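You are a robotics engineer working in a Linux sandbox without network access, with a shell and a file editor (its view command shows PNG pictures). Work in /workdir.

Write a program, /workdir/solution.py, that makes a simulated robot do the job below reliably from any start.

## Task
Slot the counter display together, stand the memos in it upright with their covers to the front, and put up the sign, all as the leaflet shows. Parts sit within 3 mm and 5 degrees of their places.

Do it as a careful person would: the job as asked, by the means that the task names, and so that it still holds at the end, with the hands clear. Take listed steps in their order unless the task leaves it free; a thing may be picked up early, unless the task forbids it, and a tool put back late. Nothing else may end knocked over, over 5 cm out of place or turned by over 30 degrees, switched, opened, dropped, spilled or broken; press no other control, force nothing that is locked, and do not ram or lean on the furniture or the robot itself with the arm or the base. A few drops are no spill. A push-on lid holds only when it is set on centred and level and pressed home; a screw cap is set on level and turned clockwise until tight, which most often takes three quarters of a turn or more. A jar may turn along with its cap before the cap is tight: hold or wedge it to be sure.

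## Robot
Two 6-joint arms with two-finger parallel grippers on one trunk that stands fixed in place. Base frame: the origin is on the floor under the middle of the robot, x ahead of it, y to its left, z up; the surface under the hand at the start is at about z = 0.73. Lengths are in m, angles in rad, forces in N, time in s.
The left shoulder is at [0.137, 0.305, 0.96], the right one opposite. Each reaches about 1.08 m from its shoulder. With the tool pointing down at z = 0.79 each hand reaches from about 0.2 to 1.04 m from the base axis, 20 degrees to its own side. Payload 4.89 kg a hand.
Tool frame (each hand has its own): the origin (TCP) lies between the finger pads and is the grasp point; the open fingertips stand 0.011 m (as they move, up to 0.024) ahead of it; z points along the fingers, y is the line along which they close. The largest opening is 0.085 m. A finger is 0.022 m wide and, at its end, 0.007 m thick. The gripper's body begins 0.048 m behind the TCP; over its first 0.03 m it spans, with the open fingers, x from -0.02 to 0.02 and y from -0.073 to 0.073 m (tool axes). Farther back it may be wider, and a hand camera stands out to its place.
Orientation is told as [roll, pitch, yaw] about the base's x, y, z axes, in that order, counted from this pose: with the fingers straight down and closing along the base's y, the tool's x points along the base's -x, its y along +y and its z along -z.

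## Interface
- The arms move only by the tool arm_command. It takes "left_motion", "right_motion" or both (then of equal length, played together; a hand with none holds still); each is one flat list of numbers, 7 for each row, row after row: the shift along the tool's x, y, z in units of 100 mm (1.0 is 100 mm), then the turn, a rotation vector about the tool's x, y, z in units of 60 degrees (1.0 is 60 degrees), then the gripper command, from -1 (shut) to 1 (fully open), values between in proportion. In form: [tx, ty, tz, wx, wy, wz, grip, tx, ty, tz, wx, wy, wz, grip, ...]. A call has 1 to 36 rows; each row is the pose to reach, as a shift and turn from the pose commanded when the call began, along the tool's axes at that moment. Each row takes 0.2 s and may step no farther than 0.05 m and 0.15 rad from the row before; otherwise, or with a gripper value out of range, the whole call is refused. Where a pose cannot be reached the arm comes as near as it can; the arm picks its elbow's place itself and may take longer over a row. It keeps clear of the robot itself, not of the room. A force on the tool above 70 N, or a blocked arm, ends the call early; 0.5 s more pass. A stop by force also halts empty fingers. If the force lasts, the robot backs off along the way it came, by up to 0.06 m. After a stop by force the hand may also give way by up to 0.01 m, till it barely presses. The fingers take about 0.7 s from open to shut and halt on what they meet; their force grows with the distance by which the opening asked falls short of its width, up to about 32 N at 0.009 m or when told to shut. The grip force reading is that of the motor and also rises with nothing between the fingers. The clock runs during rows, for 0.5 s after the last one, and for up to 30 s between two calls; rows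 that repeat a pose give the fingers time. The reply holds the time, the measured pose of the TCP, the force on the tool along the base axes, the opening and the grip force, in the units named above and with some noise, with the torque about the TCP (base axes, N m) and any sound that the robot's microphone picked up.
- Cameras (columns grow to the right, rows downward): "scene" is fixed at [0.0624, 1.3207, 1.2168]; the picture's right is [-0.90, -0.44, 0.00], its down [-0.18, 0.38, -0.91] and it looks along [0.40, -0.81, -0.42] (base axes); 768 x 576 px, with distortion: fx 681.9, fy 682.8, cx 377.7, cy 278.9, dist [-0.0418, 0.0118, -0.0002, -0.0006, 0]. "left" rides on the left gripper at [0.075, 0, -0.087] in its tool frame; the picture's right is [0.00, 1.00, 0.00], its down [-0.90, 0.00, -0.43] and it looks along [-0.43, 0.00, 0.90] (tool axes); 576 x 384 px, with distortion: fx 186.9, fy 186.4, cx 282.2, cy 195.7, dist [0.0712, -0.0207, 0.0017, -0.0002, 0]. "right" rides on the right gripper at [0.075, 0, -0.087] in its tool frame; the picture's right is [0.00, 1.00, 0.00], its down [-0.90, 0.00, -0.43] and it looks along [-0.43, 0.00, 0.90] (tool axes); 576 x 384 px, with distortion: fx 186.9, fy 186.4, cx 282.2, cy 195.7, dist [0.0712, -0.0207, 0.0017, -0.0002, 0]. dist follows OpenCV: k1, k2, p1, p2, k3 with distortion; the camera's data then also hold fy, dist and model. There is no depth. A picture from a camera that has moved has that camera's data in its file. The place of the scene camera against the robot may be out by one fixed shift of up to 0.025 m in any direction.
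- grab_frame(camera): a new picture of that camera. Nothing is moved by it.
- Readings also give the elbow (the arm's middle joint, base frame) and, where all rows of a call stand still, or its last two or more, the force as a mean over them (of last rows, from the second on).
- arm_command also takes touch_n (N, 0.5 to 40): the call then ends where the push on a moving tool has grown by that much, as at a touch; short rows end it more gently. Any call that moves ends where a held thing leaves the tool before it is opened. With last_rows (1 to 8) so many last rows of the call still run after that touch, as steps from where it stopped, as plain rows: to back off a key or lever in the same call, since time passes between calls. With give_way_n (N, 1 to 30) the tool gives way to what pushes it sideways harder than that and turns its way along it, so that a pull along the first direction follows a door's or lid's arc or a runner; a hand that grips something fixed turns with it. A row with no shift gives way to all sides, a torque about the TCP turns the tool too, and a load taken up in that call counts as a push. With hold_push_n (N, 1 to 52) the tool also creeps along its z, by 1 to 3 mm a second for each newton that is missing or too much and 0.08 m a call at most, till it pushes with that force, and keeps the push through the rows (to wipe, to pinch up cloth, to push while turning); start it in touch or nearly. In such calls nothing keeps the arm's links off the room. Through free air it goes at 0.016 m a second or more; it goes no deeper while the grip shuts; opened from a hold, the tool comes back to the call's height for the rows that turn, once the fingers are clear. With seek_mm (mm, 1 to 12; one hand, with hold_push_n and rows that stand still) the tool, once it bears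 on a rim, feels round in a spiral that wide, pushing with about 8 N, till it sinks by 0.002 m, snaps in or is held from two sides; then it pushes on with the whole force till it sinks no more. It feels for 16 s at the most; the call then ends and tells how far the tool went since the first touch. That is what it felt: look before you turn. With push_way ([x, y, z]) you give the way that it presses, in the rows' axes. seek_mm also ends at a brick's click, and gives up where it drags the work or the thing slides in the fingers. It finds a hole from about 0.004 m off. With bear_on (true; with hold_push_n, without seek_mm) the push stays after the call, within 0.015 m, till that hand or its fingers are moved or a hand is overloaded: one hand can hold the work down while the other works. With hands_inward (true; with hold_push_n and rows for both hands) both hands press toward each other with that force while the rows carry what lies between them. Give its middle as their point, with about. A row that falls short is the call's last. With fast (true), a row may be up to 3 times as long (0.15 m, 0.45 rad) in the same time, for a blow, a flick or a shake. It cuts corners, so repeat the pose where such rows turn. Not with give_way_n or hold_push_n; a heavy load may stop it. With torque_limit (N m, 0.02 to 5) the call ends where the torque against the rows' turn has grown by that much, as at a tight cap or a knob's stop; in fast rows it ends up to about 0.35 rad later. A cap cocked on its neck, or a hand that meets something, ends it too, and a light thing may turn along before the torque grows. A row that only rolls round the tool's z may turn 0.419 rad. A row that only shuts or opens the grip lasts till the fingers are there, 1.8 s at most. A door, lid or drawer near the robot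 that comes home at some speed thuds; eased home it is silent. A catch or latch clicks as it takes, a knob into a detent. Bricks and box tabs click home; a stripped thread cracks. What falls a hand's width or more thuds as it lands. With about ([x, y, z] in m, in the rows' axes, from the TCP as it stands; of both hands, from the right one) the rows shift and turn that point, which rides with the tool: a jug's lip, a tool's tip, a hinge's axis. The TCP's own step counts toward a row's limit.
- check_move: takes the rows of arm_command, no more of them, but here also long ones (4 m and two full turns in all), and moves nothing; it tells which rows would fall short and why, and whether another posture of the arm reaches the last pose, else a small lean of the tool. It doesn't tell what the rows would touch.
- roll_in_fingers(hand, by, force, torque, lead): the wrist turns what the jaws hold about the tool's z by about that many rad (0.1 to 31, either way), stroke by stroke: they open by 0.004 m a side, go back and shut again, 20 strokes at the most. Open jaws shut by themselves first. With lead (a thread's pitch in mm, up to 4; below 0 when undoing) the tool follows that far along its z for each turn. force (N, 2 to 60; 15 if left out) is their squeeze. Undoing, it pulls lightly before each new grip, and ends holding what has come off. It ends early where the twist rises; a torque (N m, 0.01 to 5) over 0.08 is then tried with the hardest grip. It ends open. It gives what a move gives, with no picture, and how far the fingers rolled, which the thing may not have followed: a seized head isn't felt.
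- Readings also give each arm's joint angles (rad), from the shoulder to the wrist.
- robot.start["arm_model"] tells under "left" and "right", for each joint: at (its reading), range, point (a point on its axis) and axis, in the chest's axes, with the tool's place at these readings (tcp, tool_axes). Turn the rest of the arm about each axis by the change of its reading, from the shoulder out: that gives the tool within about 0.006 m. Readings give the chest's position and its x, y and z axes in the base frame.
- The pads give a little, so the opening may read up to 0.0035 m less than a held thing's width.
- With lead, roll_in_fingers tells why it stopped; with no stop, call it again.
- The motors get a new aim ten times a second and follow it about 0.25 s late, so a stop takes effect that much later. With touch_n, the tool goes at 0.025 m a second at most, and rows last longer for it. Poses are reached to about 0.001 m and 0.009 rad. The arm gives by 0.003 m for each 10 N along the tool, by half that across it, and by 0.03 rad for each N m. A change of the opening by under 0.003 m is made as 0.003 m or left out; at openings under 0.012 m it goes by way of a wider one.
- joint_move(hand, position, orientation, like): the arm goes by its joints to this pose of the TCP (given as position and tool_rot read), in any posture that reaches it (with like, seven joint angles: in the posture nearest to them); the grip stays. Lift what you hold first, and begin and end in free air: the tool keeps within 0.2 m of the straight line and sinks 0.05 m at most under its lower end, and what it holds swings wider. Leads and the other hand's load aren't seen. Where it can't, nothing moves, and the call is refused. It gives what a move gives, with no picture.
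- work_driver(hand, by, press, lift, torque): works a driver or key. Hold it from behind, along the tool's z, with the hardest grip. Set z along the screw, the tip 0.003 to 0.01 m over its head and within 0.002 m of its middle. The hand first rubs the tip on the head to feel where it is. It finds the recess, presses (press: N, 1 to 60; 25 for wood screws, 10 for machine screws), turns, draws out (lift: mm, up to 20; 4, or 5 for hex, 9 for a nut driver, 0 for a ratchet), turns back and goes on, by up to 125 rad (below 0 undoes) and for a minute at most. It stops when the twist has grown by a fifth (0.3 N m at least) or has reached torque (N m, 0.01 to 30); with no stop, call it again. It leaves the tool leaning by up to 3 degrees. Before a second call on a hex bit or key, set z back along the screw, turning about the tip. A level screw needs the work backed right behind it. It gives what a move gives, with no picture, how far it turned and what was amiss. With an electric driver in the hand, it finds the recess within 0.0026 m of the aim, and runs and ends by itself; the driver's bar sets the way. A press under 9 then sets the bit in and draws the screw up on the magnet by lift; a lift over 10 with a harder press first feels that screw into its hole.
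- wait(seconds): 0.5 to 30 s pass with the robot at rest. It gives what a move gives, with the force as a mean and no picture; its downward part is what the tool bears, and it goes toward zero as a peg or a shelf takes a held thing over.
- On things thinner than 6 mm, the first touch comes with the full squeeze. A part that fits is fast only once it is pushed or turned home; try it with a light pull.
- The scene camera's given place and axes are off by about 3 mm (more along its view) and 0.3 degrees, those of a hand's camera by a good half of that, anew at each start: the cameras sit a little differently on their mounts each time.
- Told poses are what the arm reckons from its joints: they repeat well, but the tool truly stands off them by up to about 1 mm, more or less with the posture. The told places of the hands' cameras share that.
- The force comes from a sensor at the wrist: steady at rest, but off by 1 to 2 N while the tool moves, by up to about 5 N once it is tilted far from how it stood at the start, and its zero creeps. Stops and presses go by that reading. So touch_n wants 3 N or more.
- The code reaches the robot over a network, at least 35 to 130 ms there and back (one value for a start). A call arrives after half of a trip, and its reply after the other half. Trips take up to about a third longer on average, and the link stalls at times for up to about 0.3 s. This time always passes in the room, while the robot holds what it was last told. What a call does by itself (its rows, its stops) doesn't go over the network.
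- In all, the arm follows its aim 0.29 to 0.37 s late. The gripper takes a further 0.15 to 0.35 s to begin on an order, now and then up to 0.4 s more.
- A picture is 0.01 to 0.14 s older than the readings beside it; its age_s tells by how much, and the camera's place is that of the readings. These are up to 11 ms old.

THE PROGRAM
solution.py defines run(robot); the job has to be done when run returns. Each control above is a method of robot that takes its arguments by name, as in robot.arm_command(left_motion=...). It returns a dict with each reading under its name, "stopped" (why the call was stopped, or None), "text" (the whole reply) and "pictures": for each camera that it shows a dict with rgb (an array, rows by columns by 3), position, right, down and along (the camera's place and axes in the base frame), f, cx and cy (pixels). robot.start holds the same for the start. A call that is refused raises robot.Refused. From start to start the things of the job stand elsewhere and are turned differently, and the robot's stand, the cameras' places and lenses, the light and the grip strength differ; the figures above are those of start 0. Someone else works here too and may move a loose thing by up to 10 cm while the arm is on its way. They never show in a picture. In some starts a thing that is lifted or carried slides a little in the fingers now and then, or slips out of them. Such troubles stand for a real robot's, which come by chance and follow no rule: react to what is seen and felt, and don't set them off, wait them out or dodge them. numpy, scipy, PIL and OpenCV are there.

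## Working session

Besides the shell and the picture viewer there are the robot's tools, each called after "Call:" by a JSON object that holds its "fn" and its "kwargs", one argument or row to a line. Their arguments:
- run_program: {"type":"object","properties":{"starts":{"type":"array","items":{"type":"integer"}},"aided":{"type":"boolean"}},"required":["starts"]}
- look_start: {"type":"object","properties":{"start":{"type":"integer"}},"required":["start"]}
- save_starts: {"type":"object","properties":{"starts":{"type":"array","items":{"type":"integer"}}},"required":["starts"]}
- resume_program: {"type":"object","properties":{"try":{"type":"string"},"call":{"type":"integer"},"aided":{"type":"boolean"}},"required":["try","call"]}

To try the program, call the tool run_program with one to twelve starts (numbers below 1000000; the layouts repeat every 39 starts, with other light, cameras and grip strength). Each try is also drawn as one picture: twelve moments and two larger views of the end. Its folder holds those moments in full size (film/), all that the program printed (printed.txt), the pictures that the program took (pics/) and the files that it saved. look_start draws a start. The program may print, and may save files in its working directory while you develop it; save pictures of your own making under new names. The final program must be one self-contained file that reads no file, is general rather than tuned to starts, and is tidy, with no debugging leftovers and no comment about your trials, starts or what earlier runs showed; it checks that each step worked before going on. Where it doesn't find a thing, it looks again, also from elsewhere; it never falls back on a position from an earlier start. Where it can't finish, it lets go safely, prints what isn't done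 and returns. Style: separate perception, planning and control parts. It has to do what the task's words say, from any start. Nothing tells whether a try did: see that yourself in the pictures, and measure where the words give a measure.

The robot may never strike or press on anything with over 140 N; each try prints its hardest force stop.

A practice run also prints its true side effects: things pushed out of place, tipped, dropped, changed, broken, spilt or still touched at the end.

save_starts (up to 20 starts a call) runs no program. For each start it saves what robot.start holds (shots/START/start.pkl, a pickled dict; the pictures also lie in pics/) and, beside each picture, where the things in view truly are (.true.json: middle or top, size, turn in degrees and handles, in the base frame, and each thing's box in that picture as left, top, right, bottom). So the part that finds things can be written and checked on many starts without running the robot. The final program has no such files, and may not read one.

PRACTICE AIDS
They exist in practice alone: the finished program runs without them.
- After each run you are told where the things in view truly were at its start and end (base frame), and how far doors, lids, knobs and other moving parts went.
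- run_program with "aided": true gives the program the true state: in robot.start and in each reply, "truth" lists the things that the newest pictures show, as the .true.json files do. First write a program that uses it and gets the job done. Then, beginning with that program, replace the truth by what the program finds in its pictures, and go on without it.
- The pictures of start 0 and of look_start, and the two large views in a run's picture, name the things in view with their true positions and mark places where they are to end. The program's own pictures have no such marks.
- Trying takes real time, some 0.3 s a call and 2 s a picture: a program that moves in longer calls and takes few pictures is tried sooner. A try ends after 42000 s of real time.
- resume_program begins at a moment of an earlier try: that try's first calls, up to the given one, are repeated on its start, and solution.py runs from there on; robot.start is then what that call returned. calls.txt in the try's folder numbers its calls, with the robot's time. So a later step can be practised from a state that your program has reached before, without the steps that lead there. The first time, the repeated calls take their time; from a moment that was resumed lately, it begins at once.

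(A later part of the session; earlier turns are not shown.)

```bash
cd /workdir && ls && wc -l src/*.py
```

```text
__pycache__
build.sh
cam.py
crop.py
dv.py
e_tmp.py
ed.py
ev.sh
fingers.pkl
ft.py
harness.py
leaf0.pkl
leaf1.pkl
lib0.py
lib1.py
map.py
meas.py
memo_faces.pkl
mkres.py
nn.sh
o1.txt
o2.txt
pics
replay_state.py
runs
sheet.py
shots
show.py
solution.py
src
src_v1
src_v2
src_v3
src_v4
src_v5
src_v6
src_v7
src_v8
start0
state.py
t1.pkl
t1.py
t10.py
t11.py
t12.py
t13.py
t14.py
t15.py
t16.py
t2.py
t20.py
t21.py
t22.py
t23.py
t24.py
t25.py
t26.py
t27.py
t3.py
t30.py
t31.py
t32.py
t33.py
t34.py
t35.py
t36.py
t37.py
t38.py
t39.py
t4.py
t40.py
t41.py
t42.py
t43.py
t44.py
t45.py
t46.py
t47.py
t48.py
t49.py
t4dbg.py
t5.py
t50.py
t51.py
t52.py
t53.py
t54.py
t6.py
t7.py
t8.py
t9.py
t9b.py
tr.py
v
x_base.py
x_drop.py
x_go.py
x_inject.py
x_rail.py
x_scan.py
   265 src/a_geometry.py
   251 src/b_kit.py
   239 src/c_vision.py
   109 src/d_survey.py
   262 src/e_scene.py
   544 src/f_planning.py
   155 src/g_control.py
   661 src/h_job.py
    85 src/kin.py
  2571 total
```

```bash
cd /workdir && cat src/h_job.py
```

```text
class Lookout:
    """Moves the arms about the room, and keeps the scene up to date with their cameras."""

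    SCANS = ((("right", 0.42, -0.28, 0, 5), ("right", 0.62, -0.14, 0, 15), ("right", 0.42, 0.06, 0, 5),
              ("left", 0.36, 0.58, 0, 5), ("left", 0.54, 0.60, 0, 0), ("left", 0.64, 0.20, 0, 20), ("left", 0.45, 0.28, 0, 0)),
             (("left", 0.56, 0.42, 0, 10), ("left", 0.42, 0.72, 0, 0), ("left", 0.70, 0.26, 0, 10), ("left", 0.32, 0.40, 0, 15),
              ("right", 0.56, 0.04, 0, 10), ("right", 0.70, 0.0, -45, 15), ("right", 0.62, -0.32, 0, 0)))
    HIGH = 1.16

    def __init__(self, robot):
        self.rig, self.scene = Rig(robot), Scene()
        self.planner = Planner(self.scene, self.rig.hands)

    def take_route(self, hand, route, duty):
        if route is None:
            raise Trouble("there is no free way for the arm")
        hand.duty = WORKING
        if self.rig.swing(hand, route):
            raise Trouble("the arm was stopped on its way")
        hand.duty = duty

    def move(self, hand, goal):
        """Take a hand to a pose. The other one stays where it is, unless it is empty and bars the way."""
        route, other = self.planner.route(hand, goal), self.rig.other(hand)
        if route is None and not other.load:
            self.park(other)
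            route = self.planner.route(hand, goal)
        self.take_route(hand, route, WORKING)

    def park(self, hand):
        """Take a hand to its rest; the other one goes first if it bars the way."""
        if hand.duty is not RESTING:
            route, other = self.planner.route(hand, self.planner.rest(hand)), self.rig.other(hand)
            if route is None:
                self.take_route(other, self.planner.route(other, self.planner.rest(other)), RESTING)
                route = self.planner.route(hand, self.planner.rest(hand))
            self.take_route(hand, route, RESTING)

    def travel(self, hand, goal):
        """Take a hand to a pose, with the other one out of the way unless it holds something."""
        if not self.rig.other(hand).load:
            self.park(self.rig.other(hand))
        self.move(hand, goal)

    def post_watcher(self, worker, part, poses, tools):
        """Have the other hand's camera watch a part from the side, if it can."""
        helper = self.rig.other(worker)
        if helper.duty is not WATCHING:
            helper.asked = WIDEST
            route = self.planner.watch_route(worker, part, poses, tools)
            note('watcher', route and mm(inv(poses[-1]) @ helper.arm.tool(route[-1]) @ pose(CAMERA_PLACE))[:3])
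            if route:
                self.take_route(helper, route, WATCHING)

    def pictures(self, worker):
        """Views of the work from the hand that does it, from the one that watches and from the scene camera."""
        watchers = [hand for hand in self.rig.hands if hand.duty is WATCHING]
        return [self.rig.look(worker, firm=True)] + [self.rig.look(camera) for camera in watchers + [None]]

    def look_from(self, points, toward, distance=0.3):
        found = self.planner.overview(points, toward, distance)
        if found is None:
            return []
        self.travel(*found)
        return [self.rig.look(found[0])]

    def look_round(self, root):
        """Close views of a stand from its front and from its back."""
        points = Boxes.join(b.boxes for b in self.scene.group(root)).corners()
        return [view for toward in ((0.15, -0.6, 1), (-0.15, 0.6, 1))
                for view in self.look_from(points, root.pose[:3, :3] @ toward)]

    def look_about(self, spot, turn=0.0):
        """Views of the table round a spot, from above and from four sides."""
        points = Boxes.drawn((-130, 130, -130, 130, 0, 60)).at(standing(*spot[:2], TABLE_Z)).corners()
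        sides = [(0.6 * np.cos(angle), 0.6 * np.sin(angle), 1) for angle in turn + np.arange(4) * np.pi / 2]
        return [view for toward in [UP] + sides for view in self.look_from(points, toward, 0.32)]

    def get_up(self):
        """Calibrate the hands' cameras, and raise the arms from where they start."""
        rig = self.rig
        for hand in rig.hands:
            align_hand_camera(View(rig.robot.start["pictures"][hand.side], hand.mount, Boxes()), hand.pose)
            rig.go(hand, shifted(hand.aim, (self.HIGH - hand.aim[2, 3]) * UP))
        for hand in rig.hands[::-1]:
            rig.swing(hand, [hand.arm.joints(self.planner.rest(hand))])

    def scan(self, attempt):
        """Find the stands from high above, from other spots at each attempt. Returns the views."""
        hands, views = {hand.side: hand for hand in self.rig.hands}, []
        aside = 0.03 * min(attempt, 1) * np.array([np.cos(2.4 * attempt), np.sin(2.4 * attempt), 0])
        self.scene.forget()
        for scan in self.SCANS:
            for side, x, y, yaw, tilt in scan:
                self.travel(hands[side], pointing(aside + (x, y, self.HIGH), yaw * DEG, tilt * DEG))
                views.append(self.rig.look(hands[side]))
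            if self.scene.discover(views, max(0.52, 0.6 - 0.03 * attempt)):
                return views
        raise Trouble("not found: " + ", ".join(s.name for s in Scene.STANDS if s not in self.scene.stands))

    def survey(self, attempt):
        """Find everything, take a close look at the parts, and calibrate the scene camera."""
        scene, far, close, fixed = self.scene, self.scan(attempt), [], []
        scene.fit_all(far)
        for shape in (SHORT_RACK, LONG_RACK, UPRIGHT_RACK, BASE, RAIL_RACK):
            root = scene.stands[shape]
            views = self.look_round(root)
            if not scene.track(views, root, spread(15, 6, 0, 0, 0, 2)):
                self.relocate(root)
                far, views = [], self.look_round(root)
            close += views
            fixed.append(self.rig.look())
        scene.read_memos(close)
        scene.read_name_rail(close)
        scene.fit_all(far + close)
        note('mounts', *[mm(h.mount.local) for h in self.rig.hands], *scene.fitter.match(close, scene.bodies))
        note('found', *[x for b in scene.stands.values() for x in (b.shape.name[:2], mm(b.local)[[0, 1, 5]].round(), scene.fitter.match(close, [b]).share)])
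        for hand in self.rig.hands:
            self.park(hand)
        scene.align_camera(fixed + [self.rig.look()])
        self.rig.calibrated = True

    def relocate(self, root):
        """Find a stand that may have been moved, looking from one place after another. Returns whether it has."""
        before = root.pose
        views = [self.rig.look()] if self.rig.calibrated else []
        for k, toward in enumerate(((-0.3, 0.4, 1), (-0.3, -0.4, 1), (0.1, 0, 1), (-0.8, 0, 1))):
            views += self.look_from(root.boxes.corners(), toward, 0.42)
            if k and self.scene.find_again(views, root):
                self.scene.track(views, root)
                return norm(carry(root.pose @ inv(before), root.boxes.corners()) - root.boxes.corners(), axis=1).max() > 0.006
        raise Trouble(f"the {root.shape.name} is not to be found")

    def confirm(self, views, root):
        """Bring a stand up to date. If the views do not show it, find it and have the step planned anew."""
        if not self.scene.track(views, root):
            if self.relocate(root):
                raise Trouble(f"the {root.shape.name} has been moved")
            self.scene.good_share[root.shape] *= 0.8
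            raise Trouble(f"the {root.shape.name} was hard to see")

    def watch(self, views):
        """If the views do not show all stands where they were, find them and have the step planned anew."""
        for root, share in self.scene.out_of_place(views):
            least, self.scene.least_share[root.shape] = self.scene.least_share[root.shape], 0.8 * share
            if self.relocate(root):
                self.scene.least_share[root.shape] = least
                raise Trouble(f"the {root.shape.name} has been moved")
            raise Trouble(f"the {root.shape.name} was hard to see")


class Job(Lookout):
    """Works through the leaflet's steps: look, plan, move, check."""

    TRIES = 10
    PULL = 7
    PRESSES = (14, 14, 18, 22, 26, 30, 34, 34)
    HELD_PLAY = spread(1, 0.15, 1, 0.2, 0.7, 0.2)
    LOOSE_PLAY = spread(1.5, 1.5, 1.5, 1.5, 1.5, 1.5)
    RACK_SLACK = (0.7, 0.35)
    NUDGES = ((0, 0), (0, 0), (0, 1), (0, -1), (1, 0), (-1, 0), (0, 0), (0, 2), (0, -2))

    def __init__(self, robot):
        super().__init__(robot)
        self.steps = leaflet_steps()
        self.lost = {}

    def holder(self):
        return next((hand for hand in self.rig.hands if hand.load), None)

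    def close_on(self, pick, goal):
        """Bring the open fingers from near by over a part, and shut them on it."""
        rig, hand, part = self.rig, pick.hand, pick.part
        if rig.go(hand, goal, 0.01, touch_n=5):
            raise Trouble("the fingers met something")
        rig.settle(hand, goal, lambda tool: norm(twist(inv(goal) @ tool) / spread(3, 0.6, 3, 0.6, 1, 0.6)))
        rig.grip(hand, 0)
        note('gripped', hand.opening * 1000, hand.force, mm(inv(goal) @ hand.pose))
        if hand.opening < THINNEST:
            raise Trouble("the fingers shut on nothing")
        held = untwist(twist(inv(hand.pose) @ part.pose @ pick.grasp) * IN_PLANE) @ inv(pick.grasp)
        part.hand_to(hand.frame, self.LOOSE_PLAY if pick.by_edges else self.HELD_PLAY)
        part.local = part.seat = held
        hand.load = part

    def approach(self, pick):
        """Bring a hand over the part that it is to take, and look. Returns the last view."""
        hand, part = pick.hand, pick.part
        root = part.lineage()[-1]
        hand.asked = pick.opening
        self.travel(hand, self.planner.highest(hand, squared(part) @ pick.grasp, 0.09))
        views = self.pictures(hand)
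        self.confirm(views[:1], root)
        self.watch(views)
        if self.rig.go(hand, shifted(squared(part) @ pick.grasp, Planner.LIFT * UP), 0.02, touch_n=5):
            raise Trouble("the hand met something")
        view = self.rig.look(hand, firm=True)
        self.confirm([view], root)
        return view

    def take(self, pick, step, attempt):
        """Take a part out of its rack, or out of the display where it sits badly."""
        rig, scene, hand, part = self.rig, self.scene, pick.hand, pick.part
        before = self.approach(pick)
        stand, seat, play = part.parent, part.seat, part.play
        part.origin = part.origin or (stand, seat, play)
        others = [b for b in scene.group(stand) if b is not part]
        shown = scene.fitter.match([before], others)
        goal, lean = squared(part) @ pick.grasp, twist(inv(seat) @ part.local)[4]
        note('lean', mm(inv(seat) @ part.local))
        self.close_on(pick, goal)
        if part.shape is SIGN:
            # Leaning outward, the post wedges in its hole and lifts the light rack.
            rig.go(hand, part.pose @ pose((0, 0, 0.01), (0, (-1.5 - attempt % 2) * DEG - lean, 0))
                   @ pose((0, 0, -0.01)) @ inv(part.local))
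        lifted = shifted(hand.aim, (step.entry + 0.006 if stand.shape is BASE else Planner.LIFT) * UP)
        held_back = rig.go(hand, lifted, 0.008, touch_n=self.PULL)
        after = rig.look(hand, firm=True)
        scene.track([after], stand, spread(4, 4, 0, 0, 0, 1.5))
        still = scene.fitter.match([after], others)
        note('lifted', hand.force, *shown, *still)
        if held_back or still.share < 0.4 * shown.share:
            rig.go(hand, goal, 0.005, touch_n=self.PULL + 3)
            self.let_go(hand, stand, seat, play)
            raise Trouble(f"the part holds fast in the {stand.shape.name}")

    def pick_up(self, pick):
        """Take up a part that lies or leans loose."""
        rig, hand, part = self.rig, pick.hand, pick.part
        planned, hand.asked = part.pose @ pick.grasp, pick.opening
        self.travel(hand, backed(planned, 0.05)[0])
        views = self.pictures(hand)
        self.watch(views)
        share = self.scene.locate(views, part, spread(4, 0, 4, 0, 3, 0), pose(part.shape.middle))
        goal = part.pose @ pick.grasp
        note('loose', share, mm(inv(planned) @ goal))
        if share < 0.36 or norm((goal - planned)[:3, 3]) > 0.005:
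            self.lose(part)
            raise Trouble("the part does not lie where it was seen")
        goal[2, 3] = planned[2, 3]
        rig.go(hand, backed(goal, 0.03)[0])
        self.close_on(pick, goal)
        if rig.go(hand, shifted(hand.aim, Planner.LIFT * UP), 0.008, touch_n=self.PULL):
            raise Trouble("the part is caught")

    def drag(self, part):
        """Draw a part that lies hemmed in to where the fingers can get round it, if there is such a place."""
        rig, found = self.rig, self.planner.dragging(part)
        if found:
            hand, tool, shift = found
            note('drag', hand.side, mm(tool), shift * 1000)
            hand.asked = 0
            self.travel(hand, shifted(tool, Planner.LIFT * UP))
            rig.go(hand, shifted(tool, 0.008 * UP))
            rig.lower(hand, 0.02, 4)
            rig.go(hand, shifted(hand.aim, shift), 0.004, hold_push_n=5)
            hand.aim, part.local = hand.pose, shifted(part.local, shift)
            self.lose(part)
            rig.go(hand, shifted(hand.aim, Planner.LIFT * UP), 0.012)

    def lay_down(self, hand):
        """Leave the held part on a bare spot of the table."""
        pick, spot = hand.pick(), self.planner.bare_spot(hand)
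        if spot is None:
            raise Trouble("there is no room to lay the part down")
        self.travel(hand, spot)
        self.rig.lower(hand, 0.016, 4)
        self.lose(pick.part)
        self.rig.grip(hand, pick.opening)
        self.rig.go(hand, backed(hand.aim, 0.04)[0], 0.012)

    def put_back(self, hand):
        """Return the held part to its rack, or to the table if it is not held from its top."""
        if not hand.pick().from_top:
            return self.lay_down(hand)
        part, (stand, seat, play) = hand.load, hand.load.origin
        mouth = stand.shape.boxes.corners()[:, 2].max() - seat[2, 3] + 0.004
        self.bring(hand, stand, seat, mouth)
        self.hover(hand, stand.pose @ seat @ pose((mouth + 0.006) * UP))
        for nudge in self.NUDGES:
            self.sight(hand, stand, clear=True)
            self.aim(hand, stand.pose @ seat @ pose(mouth * UP), self.RACK_SLACK, nudge)
            self.rig.lower(hand, mouth, 4)
            self.sight(hand, stand, clear=False)
            if (inv(stand.pose @ seat) @ part.pose)[2, 3] < mouth / 2:
                return self.let_go(hand, stand, seat, play)
            self.withdraw(hand)
        raise Trouble("the part does not go back into its rack")

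    def let_go(self, hand, stand, seat, play):
        """Leave the held part in a seat of a stand, and draw the hand up."""
        part, hand.load = hand.load, None
        part.parent, part.local, part.seat, part.play = stand, seat, seat, play
< truncated lines 294-373 >
... mm(inv(aimed) @ part.pose))

    def slide(self, hand, step, goal):
        """Move the held part along its way in to a height, and look. Returns whether it went as it should."""
        fit, start, base = FITS[step.shape], self.height(step), self.scene.stands[BASE]
        seat = base.pose @ step.home
        planned = seat @ step.way_in(start)
        error = twist(inv(planned) @ hand.load.pose) * fit.steer * (start < step.entry)
        way = np.linspace(start, goal, int(abs(start - goal) / 0.0015) + 2)[1:]
        shares = ramp(abs(way - start), 0, min(0.004, abs(goal - start)))
        self.rig.follow(hand, [seat @ step.way_in(h) @ untwist(-share * error) @ inv(planned) @ hand.aim
                               for h, share in zip(way, shares)], touch_n=fit.push if goal < start else self.PULL)
        moved = self.sight(hand, base, clear=False)
        note('slid', goal * 1000, mm(inv(base.pose @ step.home) @ hand.load.pose), hand.force, moved * 1000)
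        return moved < 0.003 and self.height(step) < start - 0.0015

    def insert(self, hand, step, early):
        """Lower the part into its seat from halt to halt. Returns whether it got far enough to be let go."""
        fit = FITS[step.shape]
        goals = [halt * MM for halt in fit.halts if halt * MM > early + 0.004] + [early or -0.004]

        def descend():
            for goal in goals:
                while self.height(step) > max(goal + 0.003, 0.0012):
                    if not self.slide(hand, step, goal):
                        return

        descend()
        for _ in range(fit.lifts):
            if fit.engaged * MM < self.height(step) < step.entry - 0.01:
                self.slide(hand, step, self.height(step) + 0.014)
                descend()
        return self.height(step) < fit.engaged * MM

    def withdraw(self, hand):
        """Lift a hand straight up until it is clear of everything. A part that holds fast is left behind."""
        start, heights = hand.aim, np.arange(0, 0.13, 0.004)
        gaps = hand.tool().gaps_at(raised(start, *heights), self.scene.obstacles([hand.load]), 0.01)
        clear = self.planner.highest(hand, start, heights[gaps < 0.003].max(initial=0) + 0.008)
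        if self.rig.go(hand, clear, 0.005, touch_n=self.PULL) and hand.load:
            self.rig.go(hand, start, 0.003, touch_n=self.PULL + 3)
            self.lose(hand.load)
            raise Trouble("the part holds fast")

    def misfit(self, step):
        """How far each corner of the step's part is from its place, in the seat's axes."""
        corners = step.shape.boxes.corners()
        return carry(inv(step.home) @ step.part.local, corners) - corners

    def press(self, step, force, avoid):
        """Push the part down with the shut fingertips: a rail at its higher end, or across from a spot to avoid.

        Returns the hand that did it, the spot along the part, and how high the part was felt to stand there.
        """
        part, rig = step.part, self.rig
        slope = (inv(step.home) @ part.local)[2, 0]
        end = np.clip(slope / 0.012, -1, 1) if avoid is None else -np.copysign(1, avoid)
        x = {UPRIGHT: 0.019, RAIL: 0.1 * end, NAME_RAIL: 0.1 * end}.get(part.shape, 0)
        depth = np.clip(self.height(step) + slope * x, 0, 0.014)
        found = self.planner.pressing(part, x, depth)
        if found is None:
            raise Trouble("there is no room to press the part home")
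        hand, tool = found
        hand.asked = 0
        (self.move if hand.duty is WORKING else self.travel)(hand, shifted(tool, 0.02 * UP))
        rig.settle(hand, shifted(tool, 0.008 * UP), lambda now: norm((now - tool)[:2, 3]) / 0.001)
        rig.lower(hand, 0.01 + depth + force * 0.0003, force)
        spot = (inv(part.pose) @ tool)[0, 3]
        level = tool[2, 3] - self.height(step) - slope * spot
        felt = hand.pose[2, 3] - level
        if part.shape in (RAIL, NAME_RAIL) and felt > 0.006:
            # The rail may rest on a tooth beside its notch.
            note('rub', felt * 1000)
            across = np.copysign(1, -self.misfit(step)[:, 1].mean()) * (part.parent.pose @ step.home)[:3, 1]
            felt = rig.rub(hand, across, force) - level
        note('pressed', hand.side, force, 'at', spot * 1000, 'felt', felt * 1000, hand.force)
        part.local = part.seat = shifted(step.home, max(felt, 0) * UP)
        rig.go(hand, self.planner.highest(hand, tool, 0.02), 0.015)
        return hand, spot, felt

    @staticmethod
    def least_share(part):
        """The share of its edges by which a part counts as seen. A memo's edges line up with its neighbours'."""
        return 0.5 if part.shape is MEMO else 0.36

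    def inspect(self, views, step):
        """Find the step's part in the display, in or over its seat. Returns the share of its edges borne out."""
        part, span = step.part, FITS[step.shape].search
        share = self.scene.locate(views, part, span, pose(part.shape.boxes.corners().mean(0)),
                                  raised(step.home, 0, span[2]), step.home[2, 3])
        part.seat = part.local
        note('sits', part.shape.name, share, self.misfit(step).mean(0) * 1000, self.misfit(step)[:, 2].max() * 1000, mm(inv(step.home) @ part.local)[3:])
        return share

    def sits_well(self, step, height):
        """Whether the part is in its place, and less than a height over it. A snug slot holds it square."""
        error = untwist(twist(inv(step.home) @ step.part.local) * (IN_PLANE if FITS[step.shape].snug else 1))
        middle = step.shape.boxes.corners()[:, 2].max() / 2 * UP
        return (self.misfit(step)[:, 2].max() < height and norm((carry(error, middle) - middle)[:2]) < 0.003
                and norm(twist(error)[3:]) < 4 * DEG)

    def set_in(self, hand, step, attempt):
        """Put the held part in its seat."""
        base = self.scene.stands[BASE]
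        step.home = self.setting(hand, step).seat
        self.bring(hand, base, step.home, step.entry)
        self.hover(hand, base.pose @ self.setting(hand, step, step.home).seat @ step.way_in(step.entry + 0.006))
        for nudge in self.NUDGES[3 * (attempt % 3):][:3]:
            self.sight(hand, base, clear=True)
            early = self.setting(hand, step, step.home).early
            self.aim(hand, base.pose @ step.home @ step.way_in(step.entry + 0.004), FITS[step.shape].slack, nudge)
            if self.insert(hand, step, early):
                self.let_go(hand, base, inv(base.pose) @ step.part.pose, FITS[step.shape].play)
                return
            self.withdraw(hand)
        raise Trouble("the part does not go in")

    def finish(self, hand, step):
        """Look at the part in the display, and press it down for as long as it stands too high.

        The more presses in a row have felt it to be down, the higher it may look in the pictures.
        """
        part, fit, down = step.part, FITS[step.shape], []
        for force in (*self.PRESSES, None):
            self.post_watcher(hand, part, part.pose[None], hand.pose[None])
            views = self.pictures(hand)
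            self.scene.track(views, part.parent)
            if self.inspect(views, step) < self.least_share(part):
                self.lose(part)
                raise Trouble("the part is not to be seen in its place")
            allowed = (0.0009 if fit.snug else 0.002, 0.002, 0.0035, np.inf)[min(len(down), 3)]
            if self.sits_well(step, allowed if force else max(allowed, 0.003)):
                part.local, part.seat = step.home if fit.snug else part.local, step.home
                return
            if not force or self.height(step) > (fit.engaged + 1) * MM:
                break
            hand, spot, felt = self.press(step, force, down[-1] if down else None)
            down = down + [spot] if abs(felt) < 0.002 else []
        step.stuck = not any(later.done for later in self.steps[self.steps.index(step):])
        raise Trouble("the part does not sit in its place")

    def shift_base(self):
        """Slide the base a little where that brings its seats within easy reach."""
        base, rig = self.scene.stands[BASE], self.rig
        move = self.planner.base_move([step for step in self.steps if not step.done])
        if move is None:
            return
        (pick, goal), hand = move, move[0].hand
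        note('shift', hand.side, mm(pick.grasp), mm(inv(base.pose) @ goal))
        self.approach(pick)
        self.close_on(pick, base.pose @ pick.grasp)
        try:
            rig.go(hand, shifted(hand.aim, 0.005 * UP))
            rig.go(hand, shifted(goal @ inv(base.local), 0.005 * UP), 0.008)
            rig.go(hand, goal @ inv(base.local), 0.002)
        finally:
            self.let_go(hand, None, standing(*base.pose[:2, 3], TABLE_Z, heading(base.pose)), None)
        self.confirm(self.pictures(hand), base)

    def lose(self, part):
        """Take note that a part has to be looked for."""
        note('DROP', part.shape.name, mm(part.pose))
        self.lost[part] = part.pose
        self.scene.bodies.remove(part)
        for hand in self.rig.hands:
            hand.load = None if hand.load is part else hand.load

    def find_lost(self, step, attempt):
        """Find the step's part where it has dropped to: in its rack, in the display, or loose beside them."""
        scene, part, base = self.scene, step.part, self.scene.stands[BASE]
        dropped, places = self.lost[part], [part.origin, (base, step.home, FITS[step.shape].play)]
        for stand, seat, play in sorted(places, key=lambda at: norm((at[0].pose @ at[1] - dropped)[:2, 3])):
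            views = self.look_round(stand) + [self.rig.look()]
            self.confirm(views, stand)
            views += self.look_about(self.lost[part][:3, 3], attempt)
            floors = 0, stand.shape.boxes.corners()[:8, 2].max()
            loose, lying = scene.find_fallen(views, part, self.lost[part], floors), part.local
            part.parent, part.local, part.seat, part.play = stand, seat, seat, play
            seated = (self.inspect(views, step) if stand is base else
                      scene.locate(views, part, spread(10, 0, 14, 0, 8, 0), floor=seat[2, 3]))
            note('lost part', loose, seated, mm(lying))
            if loose > max(0.5, seated + 0.12):
                part.parent, part.local, part.seat, part.play = None, lying, lying, self.LOOSE_PLAY
                step.part = None
            elif seated < (self.least_share(part) if stand is base else 0.36):
                continue
            scene.bodies.append(part)
            del self.lost[part]
            return
        raise Trouble("the part is not to be found")

    def fetch(self, step, attempt):
        """Take a part for the step."""
        kind = step.shape, step.colour
        parts = [step.part] if step.part else [b for b in self.scene.unused() if (b.shape, b.colour) == kind]
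        pick, step.stuck = self.planner.fetch(step, parts), False
        if pick is None:
            step.part = next(filter(is_loose, parts), step.part)
            if step.part and is_loose(step.part):
                self.drag(step.part)
            raise Trouble("no hand can bring the part to its seat")
        note('==', step.name, pick.hand.side, mm(pick.grasp))
        step.part = pick.part
        step.picks.append(pick)
        if is_loose(pick.part):
            self.pick_up(pick)
        else:
            self.take(pick, step, attempt)

    def carry_out(self, step, attempt):
        """Go on with a step from wherever it stands."""
        if step.part in self.lost:
            self.find_lost(step, attempt)
        placed = step.part and step.part.parent is self.scene.stands[BASE] and not step.stuck
        if self.holder() is None and not placed:
            self.fetch(step, attempt)
        handovers = itertools.count()
        while self.holder() and self.planner.setting(self.holder().pick(), step) is None:
            if next(handovers) > 2 or not self.hand_over(self.holder(), step):
                self.put_back(self.holder())
                raise Trouble("the part has to be taken anew")
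        hand = self.holder() or next((hand for hand in self.rig.hands if hand.duty is WORKING), self.rig.hands[0])
        if hand.load:
            self.set_in(hand, step, attempt)
        self.finish(hand, step)
        step.done = True

    def recover(self):
        """Take note of a part that has slipped out, and get the hands free of whatever they have run into."""
        for hand in self.rig.hands:
            if hand.load and hand.opening < THINNEST:
                self.lose(hand.load)
        for hand in self.rig.hands:
            if hand.duty is WORKING:
                if not hand.load and not hand.asked:
                    self.rig.grip(hand, min(hand.opening + 0.014, WIDEST))
                self.withdraw(hand)

    def insist(self, name, action):
        """Try something until it works. Returns whether it did."""
        for attempt in range(self.TRIES):
            try:
                note('STATE', _keep(self))
                if attempt:
                    self.recover()
                action(attempt)
                return True
            except (Trouble, ValueError) as trouble:
                print(f"{name}: {trouble}")
                note('TROUBLE', name, trouble)
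        return False

    def assemble(self):
        """Work through the steps that are still open, in their order. Returns whether all were done."""
        return all(step.done or self.insist(step.name, lambda attempt: self.carry_out(step, attempt))
                   for step in self.steps)

    def review(self):
        """Look the display over, and open the steps again whose parts are no longer to be seen in it."""
        base = self.scene.stands[BASE]
        views = self.look_round(base) + [self.rig.look()]
        self.confirm(views, base)
        for step in self.steps:
            share, count = self.scene.fitter.match(views, [step.part])
            note('review', step.name, share, count)
            step.done = count < 30 or share > 0.85 * self.least_share(step.part)

    def clear_away(self, attempt):
        """Put back, or else lay down, what is still in a hand, and take both hands to their rests."""
        if self.holder():
            (self.put_back if attempt < 4 else self.lay_down)(self.holder())
        for hand in self.rig.hands:
            self.park(hand)

    def do(self):
        self.get_up()
        if self.insist("survey", self.survey):
            self.insist("base", lambda attempt: self.shift_base())
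            if self.assemble() and self.insist("last look", lambda attempt: self.review()):
                self.assemble()
        self.insist("clearing away", self.clear_away)
        left = [step.name for step in self.steps if not step.done]
        print("Not done: " + ", ".join(left) if left else "The display is complete.")


def run(robot):
    Job(robot).do()
```

```bash
cd /workdir && sed -n 290,376p src/h_job.py
```

```text
    def let_go(self, hand, stand, seat, play):
        """Leave the held part in a seat of a stand, and draw the hand up."""
        part, hand.load = hand.load, None
        part.parent, part.local, part.seat, part.play = stand, seat, seat, play
        self.rig.grip(hand, HANDLING[part.shape].release * MM)
        self.rig.go(hand, self.planner.highest(hand, hand.aim, 0.04), 0.012)

    def find_load(self, views, hand):
        """Find how the part now sits in the fingers. Returns how far it has slid or turned there."""
        part, span = hand.load, spread(10, 0, 14, 0, 8, 0)
        before, pivot = part.boxes.corners(), pose(inv(part.local)[:3, 3])
        if self.scene.locate(views, part, span, pivot) < 0.58:
            slips = [pivot @ pose(turn=turn * DEG * Y) @ inv(pivot) @ pose(-drop * MM * Z)
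                     for turn in (-40, -24, -10, 0, 10, 24, 40) for drop in (0, 16)]
            self.scene.locate(views, part, span, pivot, part.local @ slips)
        part.seat = part.local
        return norm(part.boxes.corners() - before, axis=1).max()

    def hand_over(self, giver, step):
        """Pass the part to the other hand, if that can then bring it to its seat. Returns whether it did."""
        meeting = self.planner.meeting(giver.pick(), step)
        if meeting is None:
            return False
        rig, (held_out, pick), part, released = self.rig, meeting, giver.load, giver.pick().opening
        note('handover', mm(held_out), mm(pick.grasp))
        self.travel(giver, held_out)
        pick.hand.asked = pick.opening
        self.travel(pick.hand, backed(part.pose @ pick.grasp, 0.05)[0])
        part.play = np.maximum(part.play, spread(1, 1, 1, 0.3, 0.7, 0.3))
        self.find_load(self.pictures(pick.hand), giver)
        rig.go(pick.hand, backed(part.pose @ pick.grasp, 0.035)[0])
        self.close_on(pick, part.pose @ pick.grasp)
        giver.load = None
        rig.grip(giver, released)
        rig.go(giver, backed(giver.aim, 0.05)[0], 0.015)
        return True

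    def sight(self, hand, stand, clear):
        """Measure the held part against a stand. Returns how far it has moved in the fingers.

        Only while it is clear of everything is a stand searched for that is not where it was.
        """
        views = self.pictures(hand)
        if clear:
            self.confirm(views, stand)
            self.watch(views)
        else:
            self.scene.track(views, stand)
        moved = self.find_load(views, hand)
        self.scene.fit(views, self.scene.group(stand) + [hand.load])
        note('held', moved * 1000, mm(inv(hand.load.seat) @ hand.load.local))
        return moved

    def setting(self, hand, step, *seats):
        setting = self.planner.setting(hand.pick(), step, seats=seats)
        if setting is None:
            raise Trouble("the part cannot be brought to its seat as it is held")
        return setting

    def bring(self, hand, stand, seat, entry):
        """Bring the held part over a seat of a stand, and look at it there with the other hand watching."""
        part, seat = hand.load, stand.pose @ seat
        top = max(b.boxes.corners()[:, 2].max() for b in self.scene.group(stand))
        self.travel(hand, self.planner.highest(hand, seat @ inv(part.local), top + 0.025 - seat[2, 3]))
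        poses = np.array([part.pose, *raised(seat, entry, 0)])
        self.post_watcher(hand, part, poses, poses @ inv(part.local))
        self.sight(hand, stand, clear=True)

    def hover(self, hand, over):
        """Bring the held part from high up to a pose just over a seat."""
        if self.rig.go(hand, over @ inv(hand.load.local), 0.01, touch_n=4):
            raise Trouble("the part met something over its seat")

    def height(self, step):
        """How high the step's part stands over its seat."""
        return (inv(self.scene.stands[BASE].pose @ step.home) @ step.part.pose)[2, 3]

    def aim(self, hand, aimed, slack, nudge):
        """Set the held part, within a slack in millimetres, at a pose over a slot or a nudge beside it."""
        part, slack = hand.load, np.array(slack) * MM
        points, aimed = part.shape.boxes.corners() * (1, 0, 0.5), aimed @ pose((*(1.5 * slack * nudge), 0))
        self.rig.settle(hand, aimed @ inv(part.local),
                        lambda tool: (abs(carry(inv(aimed) @ tool @ part.local, points) - points)[:, :2] / slack).max())
        note('aimed', nudge, mm(inv(aimed) @ part.pose))

    def slide(self, hand, step, goal):
        """Move the held part along its way in to a height, and look. Returns whether it went as it should."""
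```

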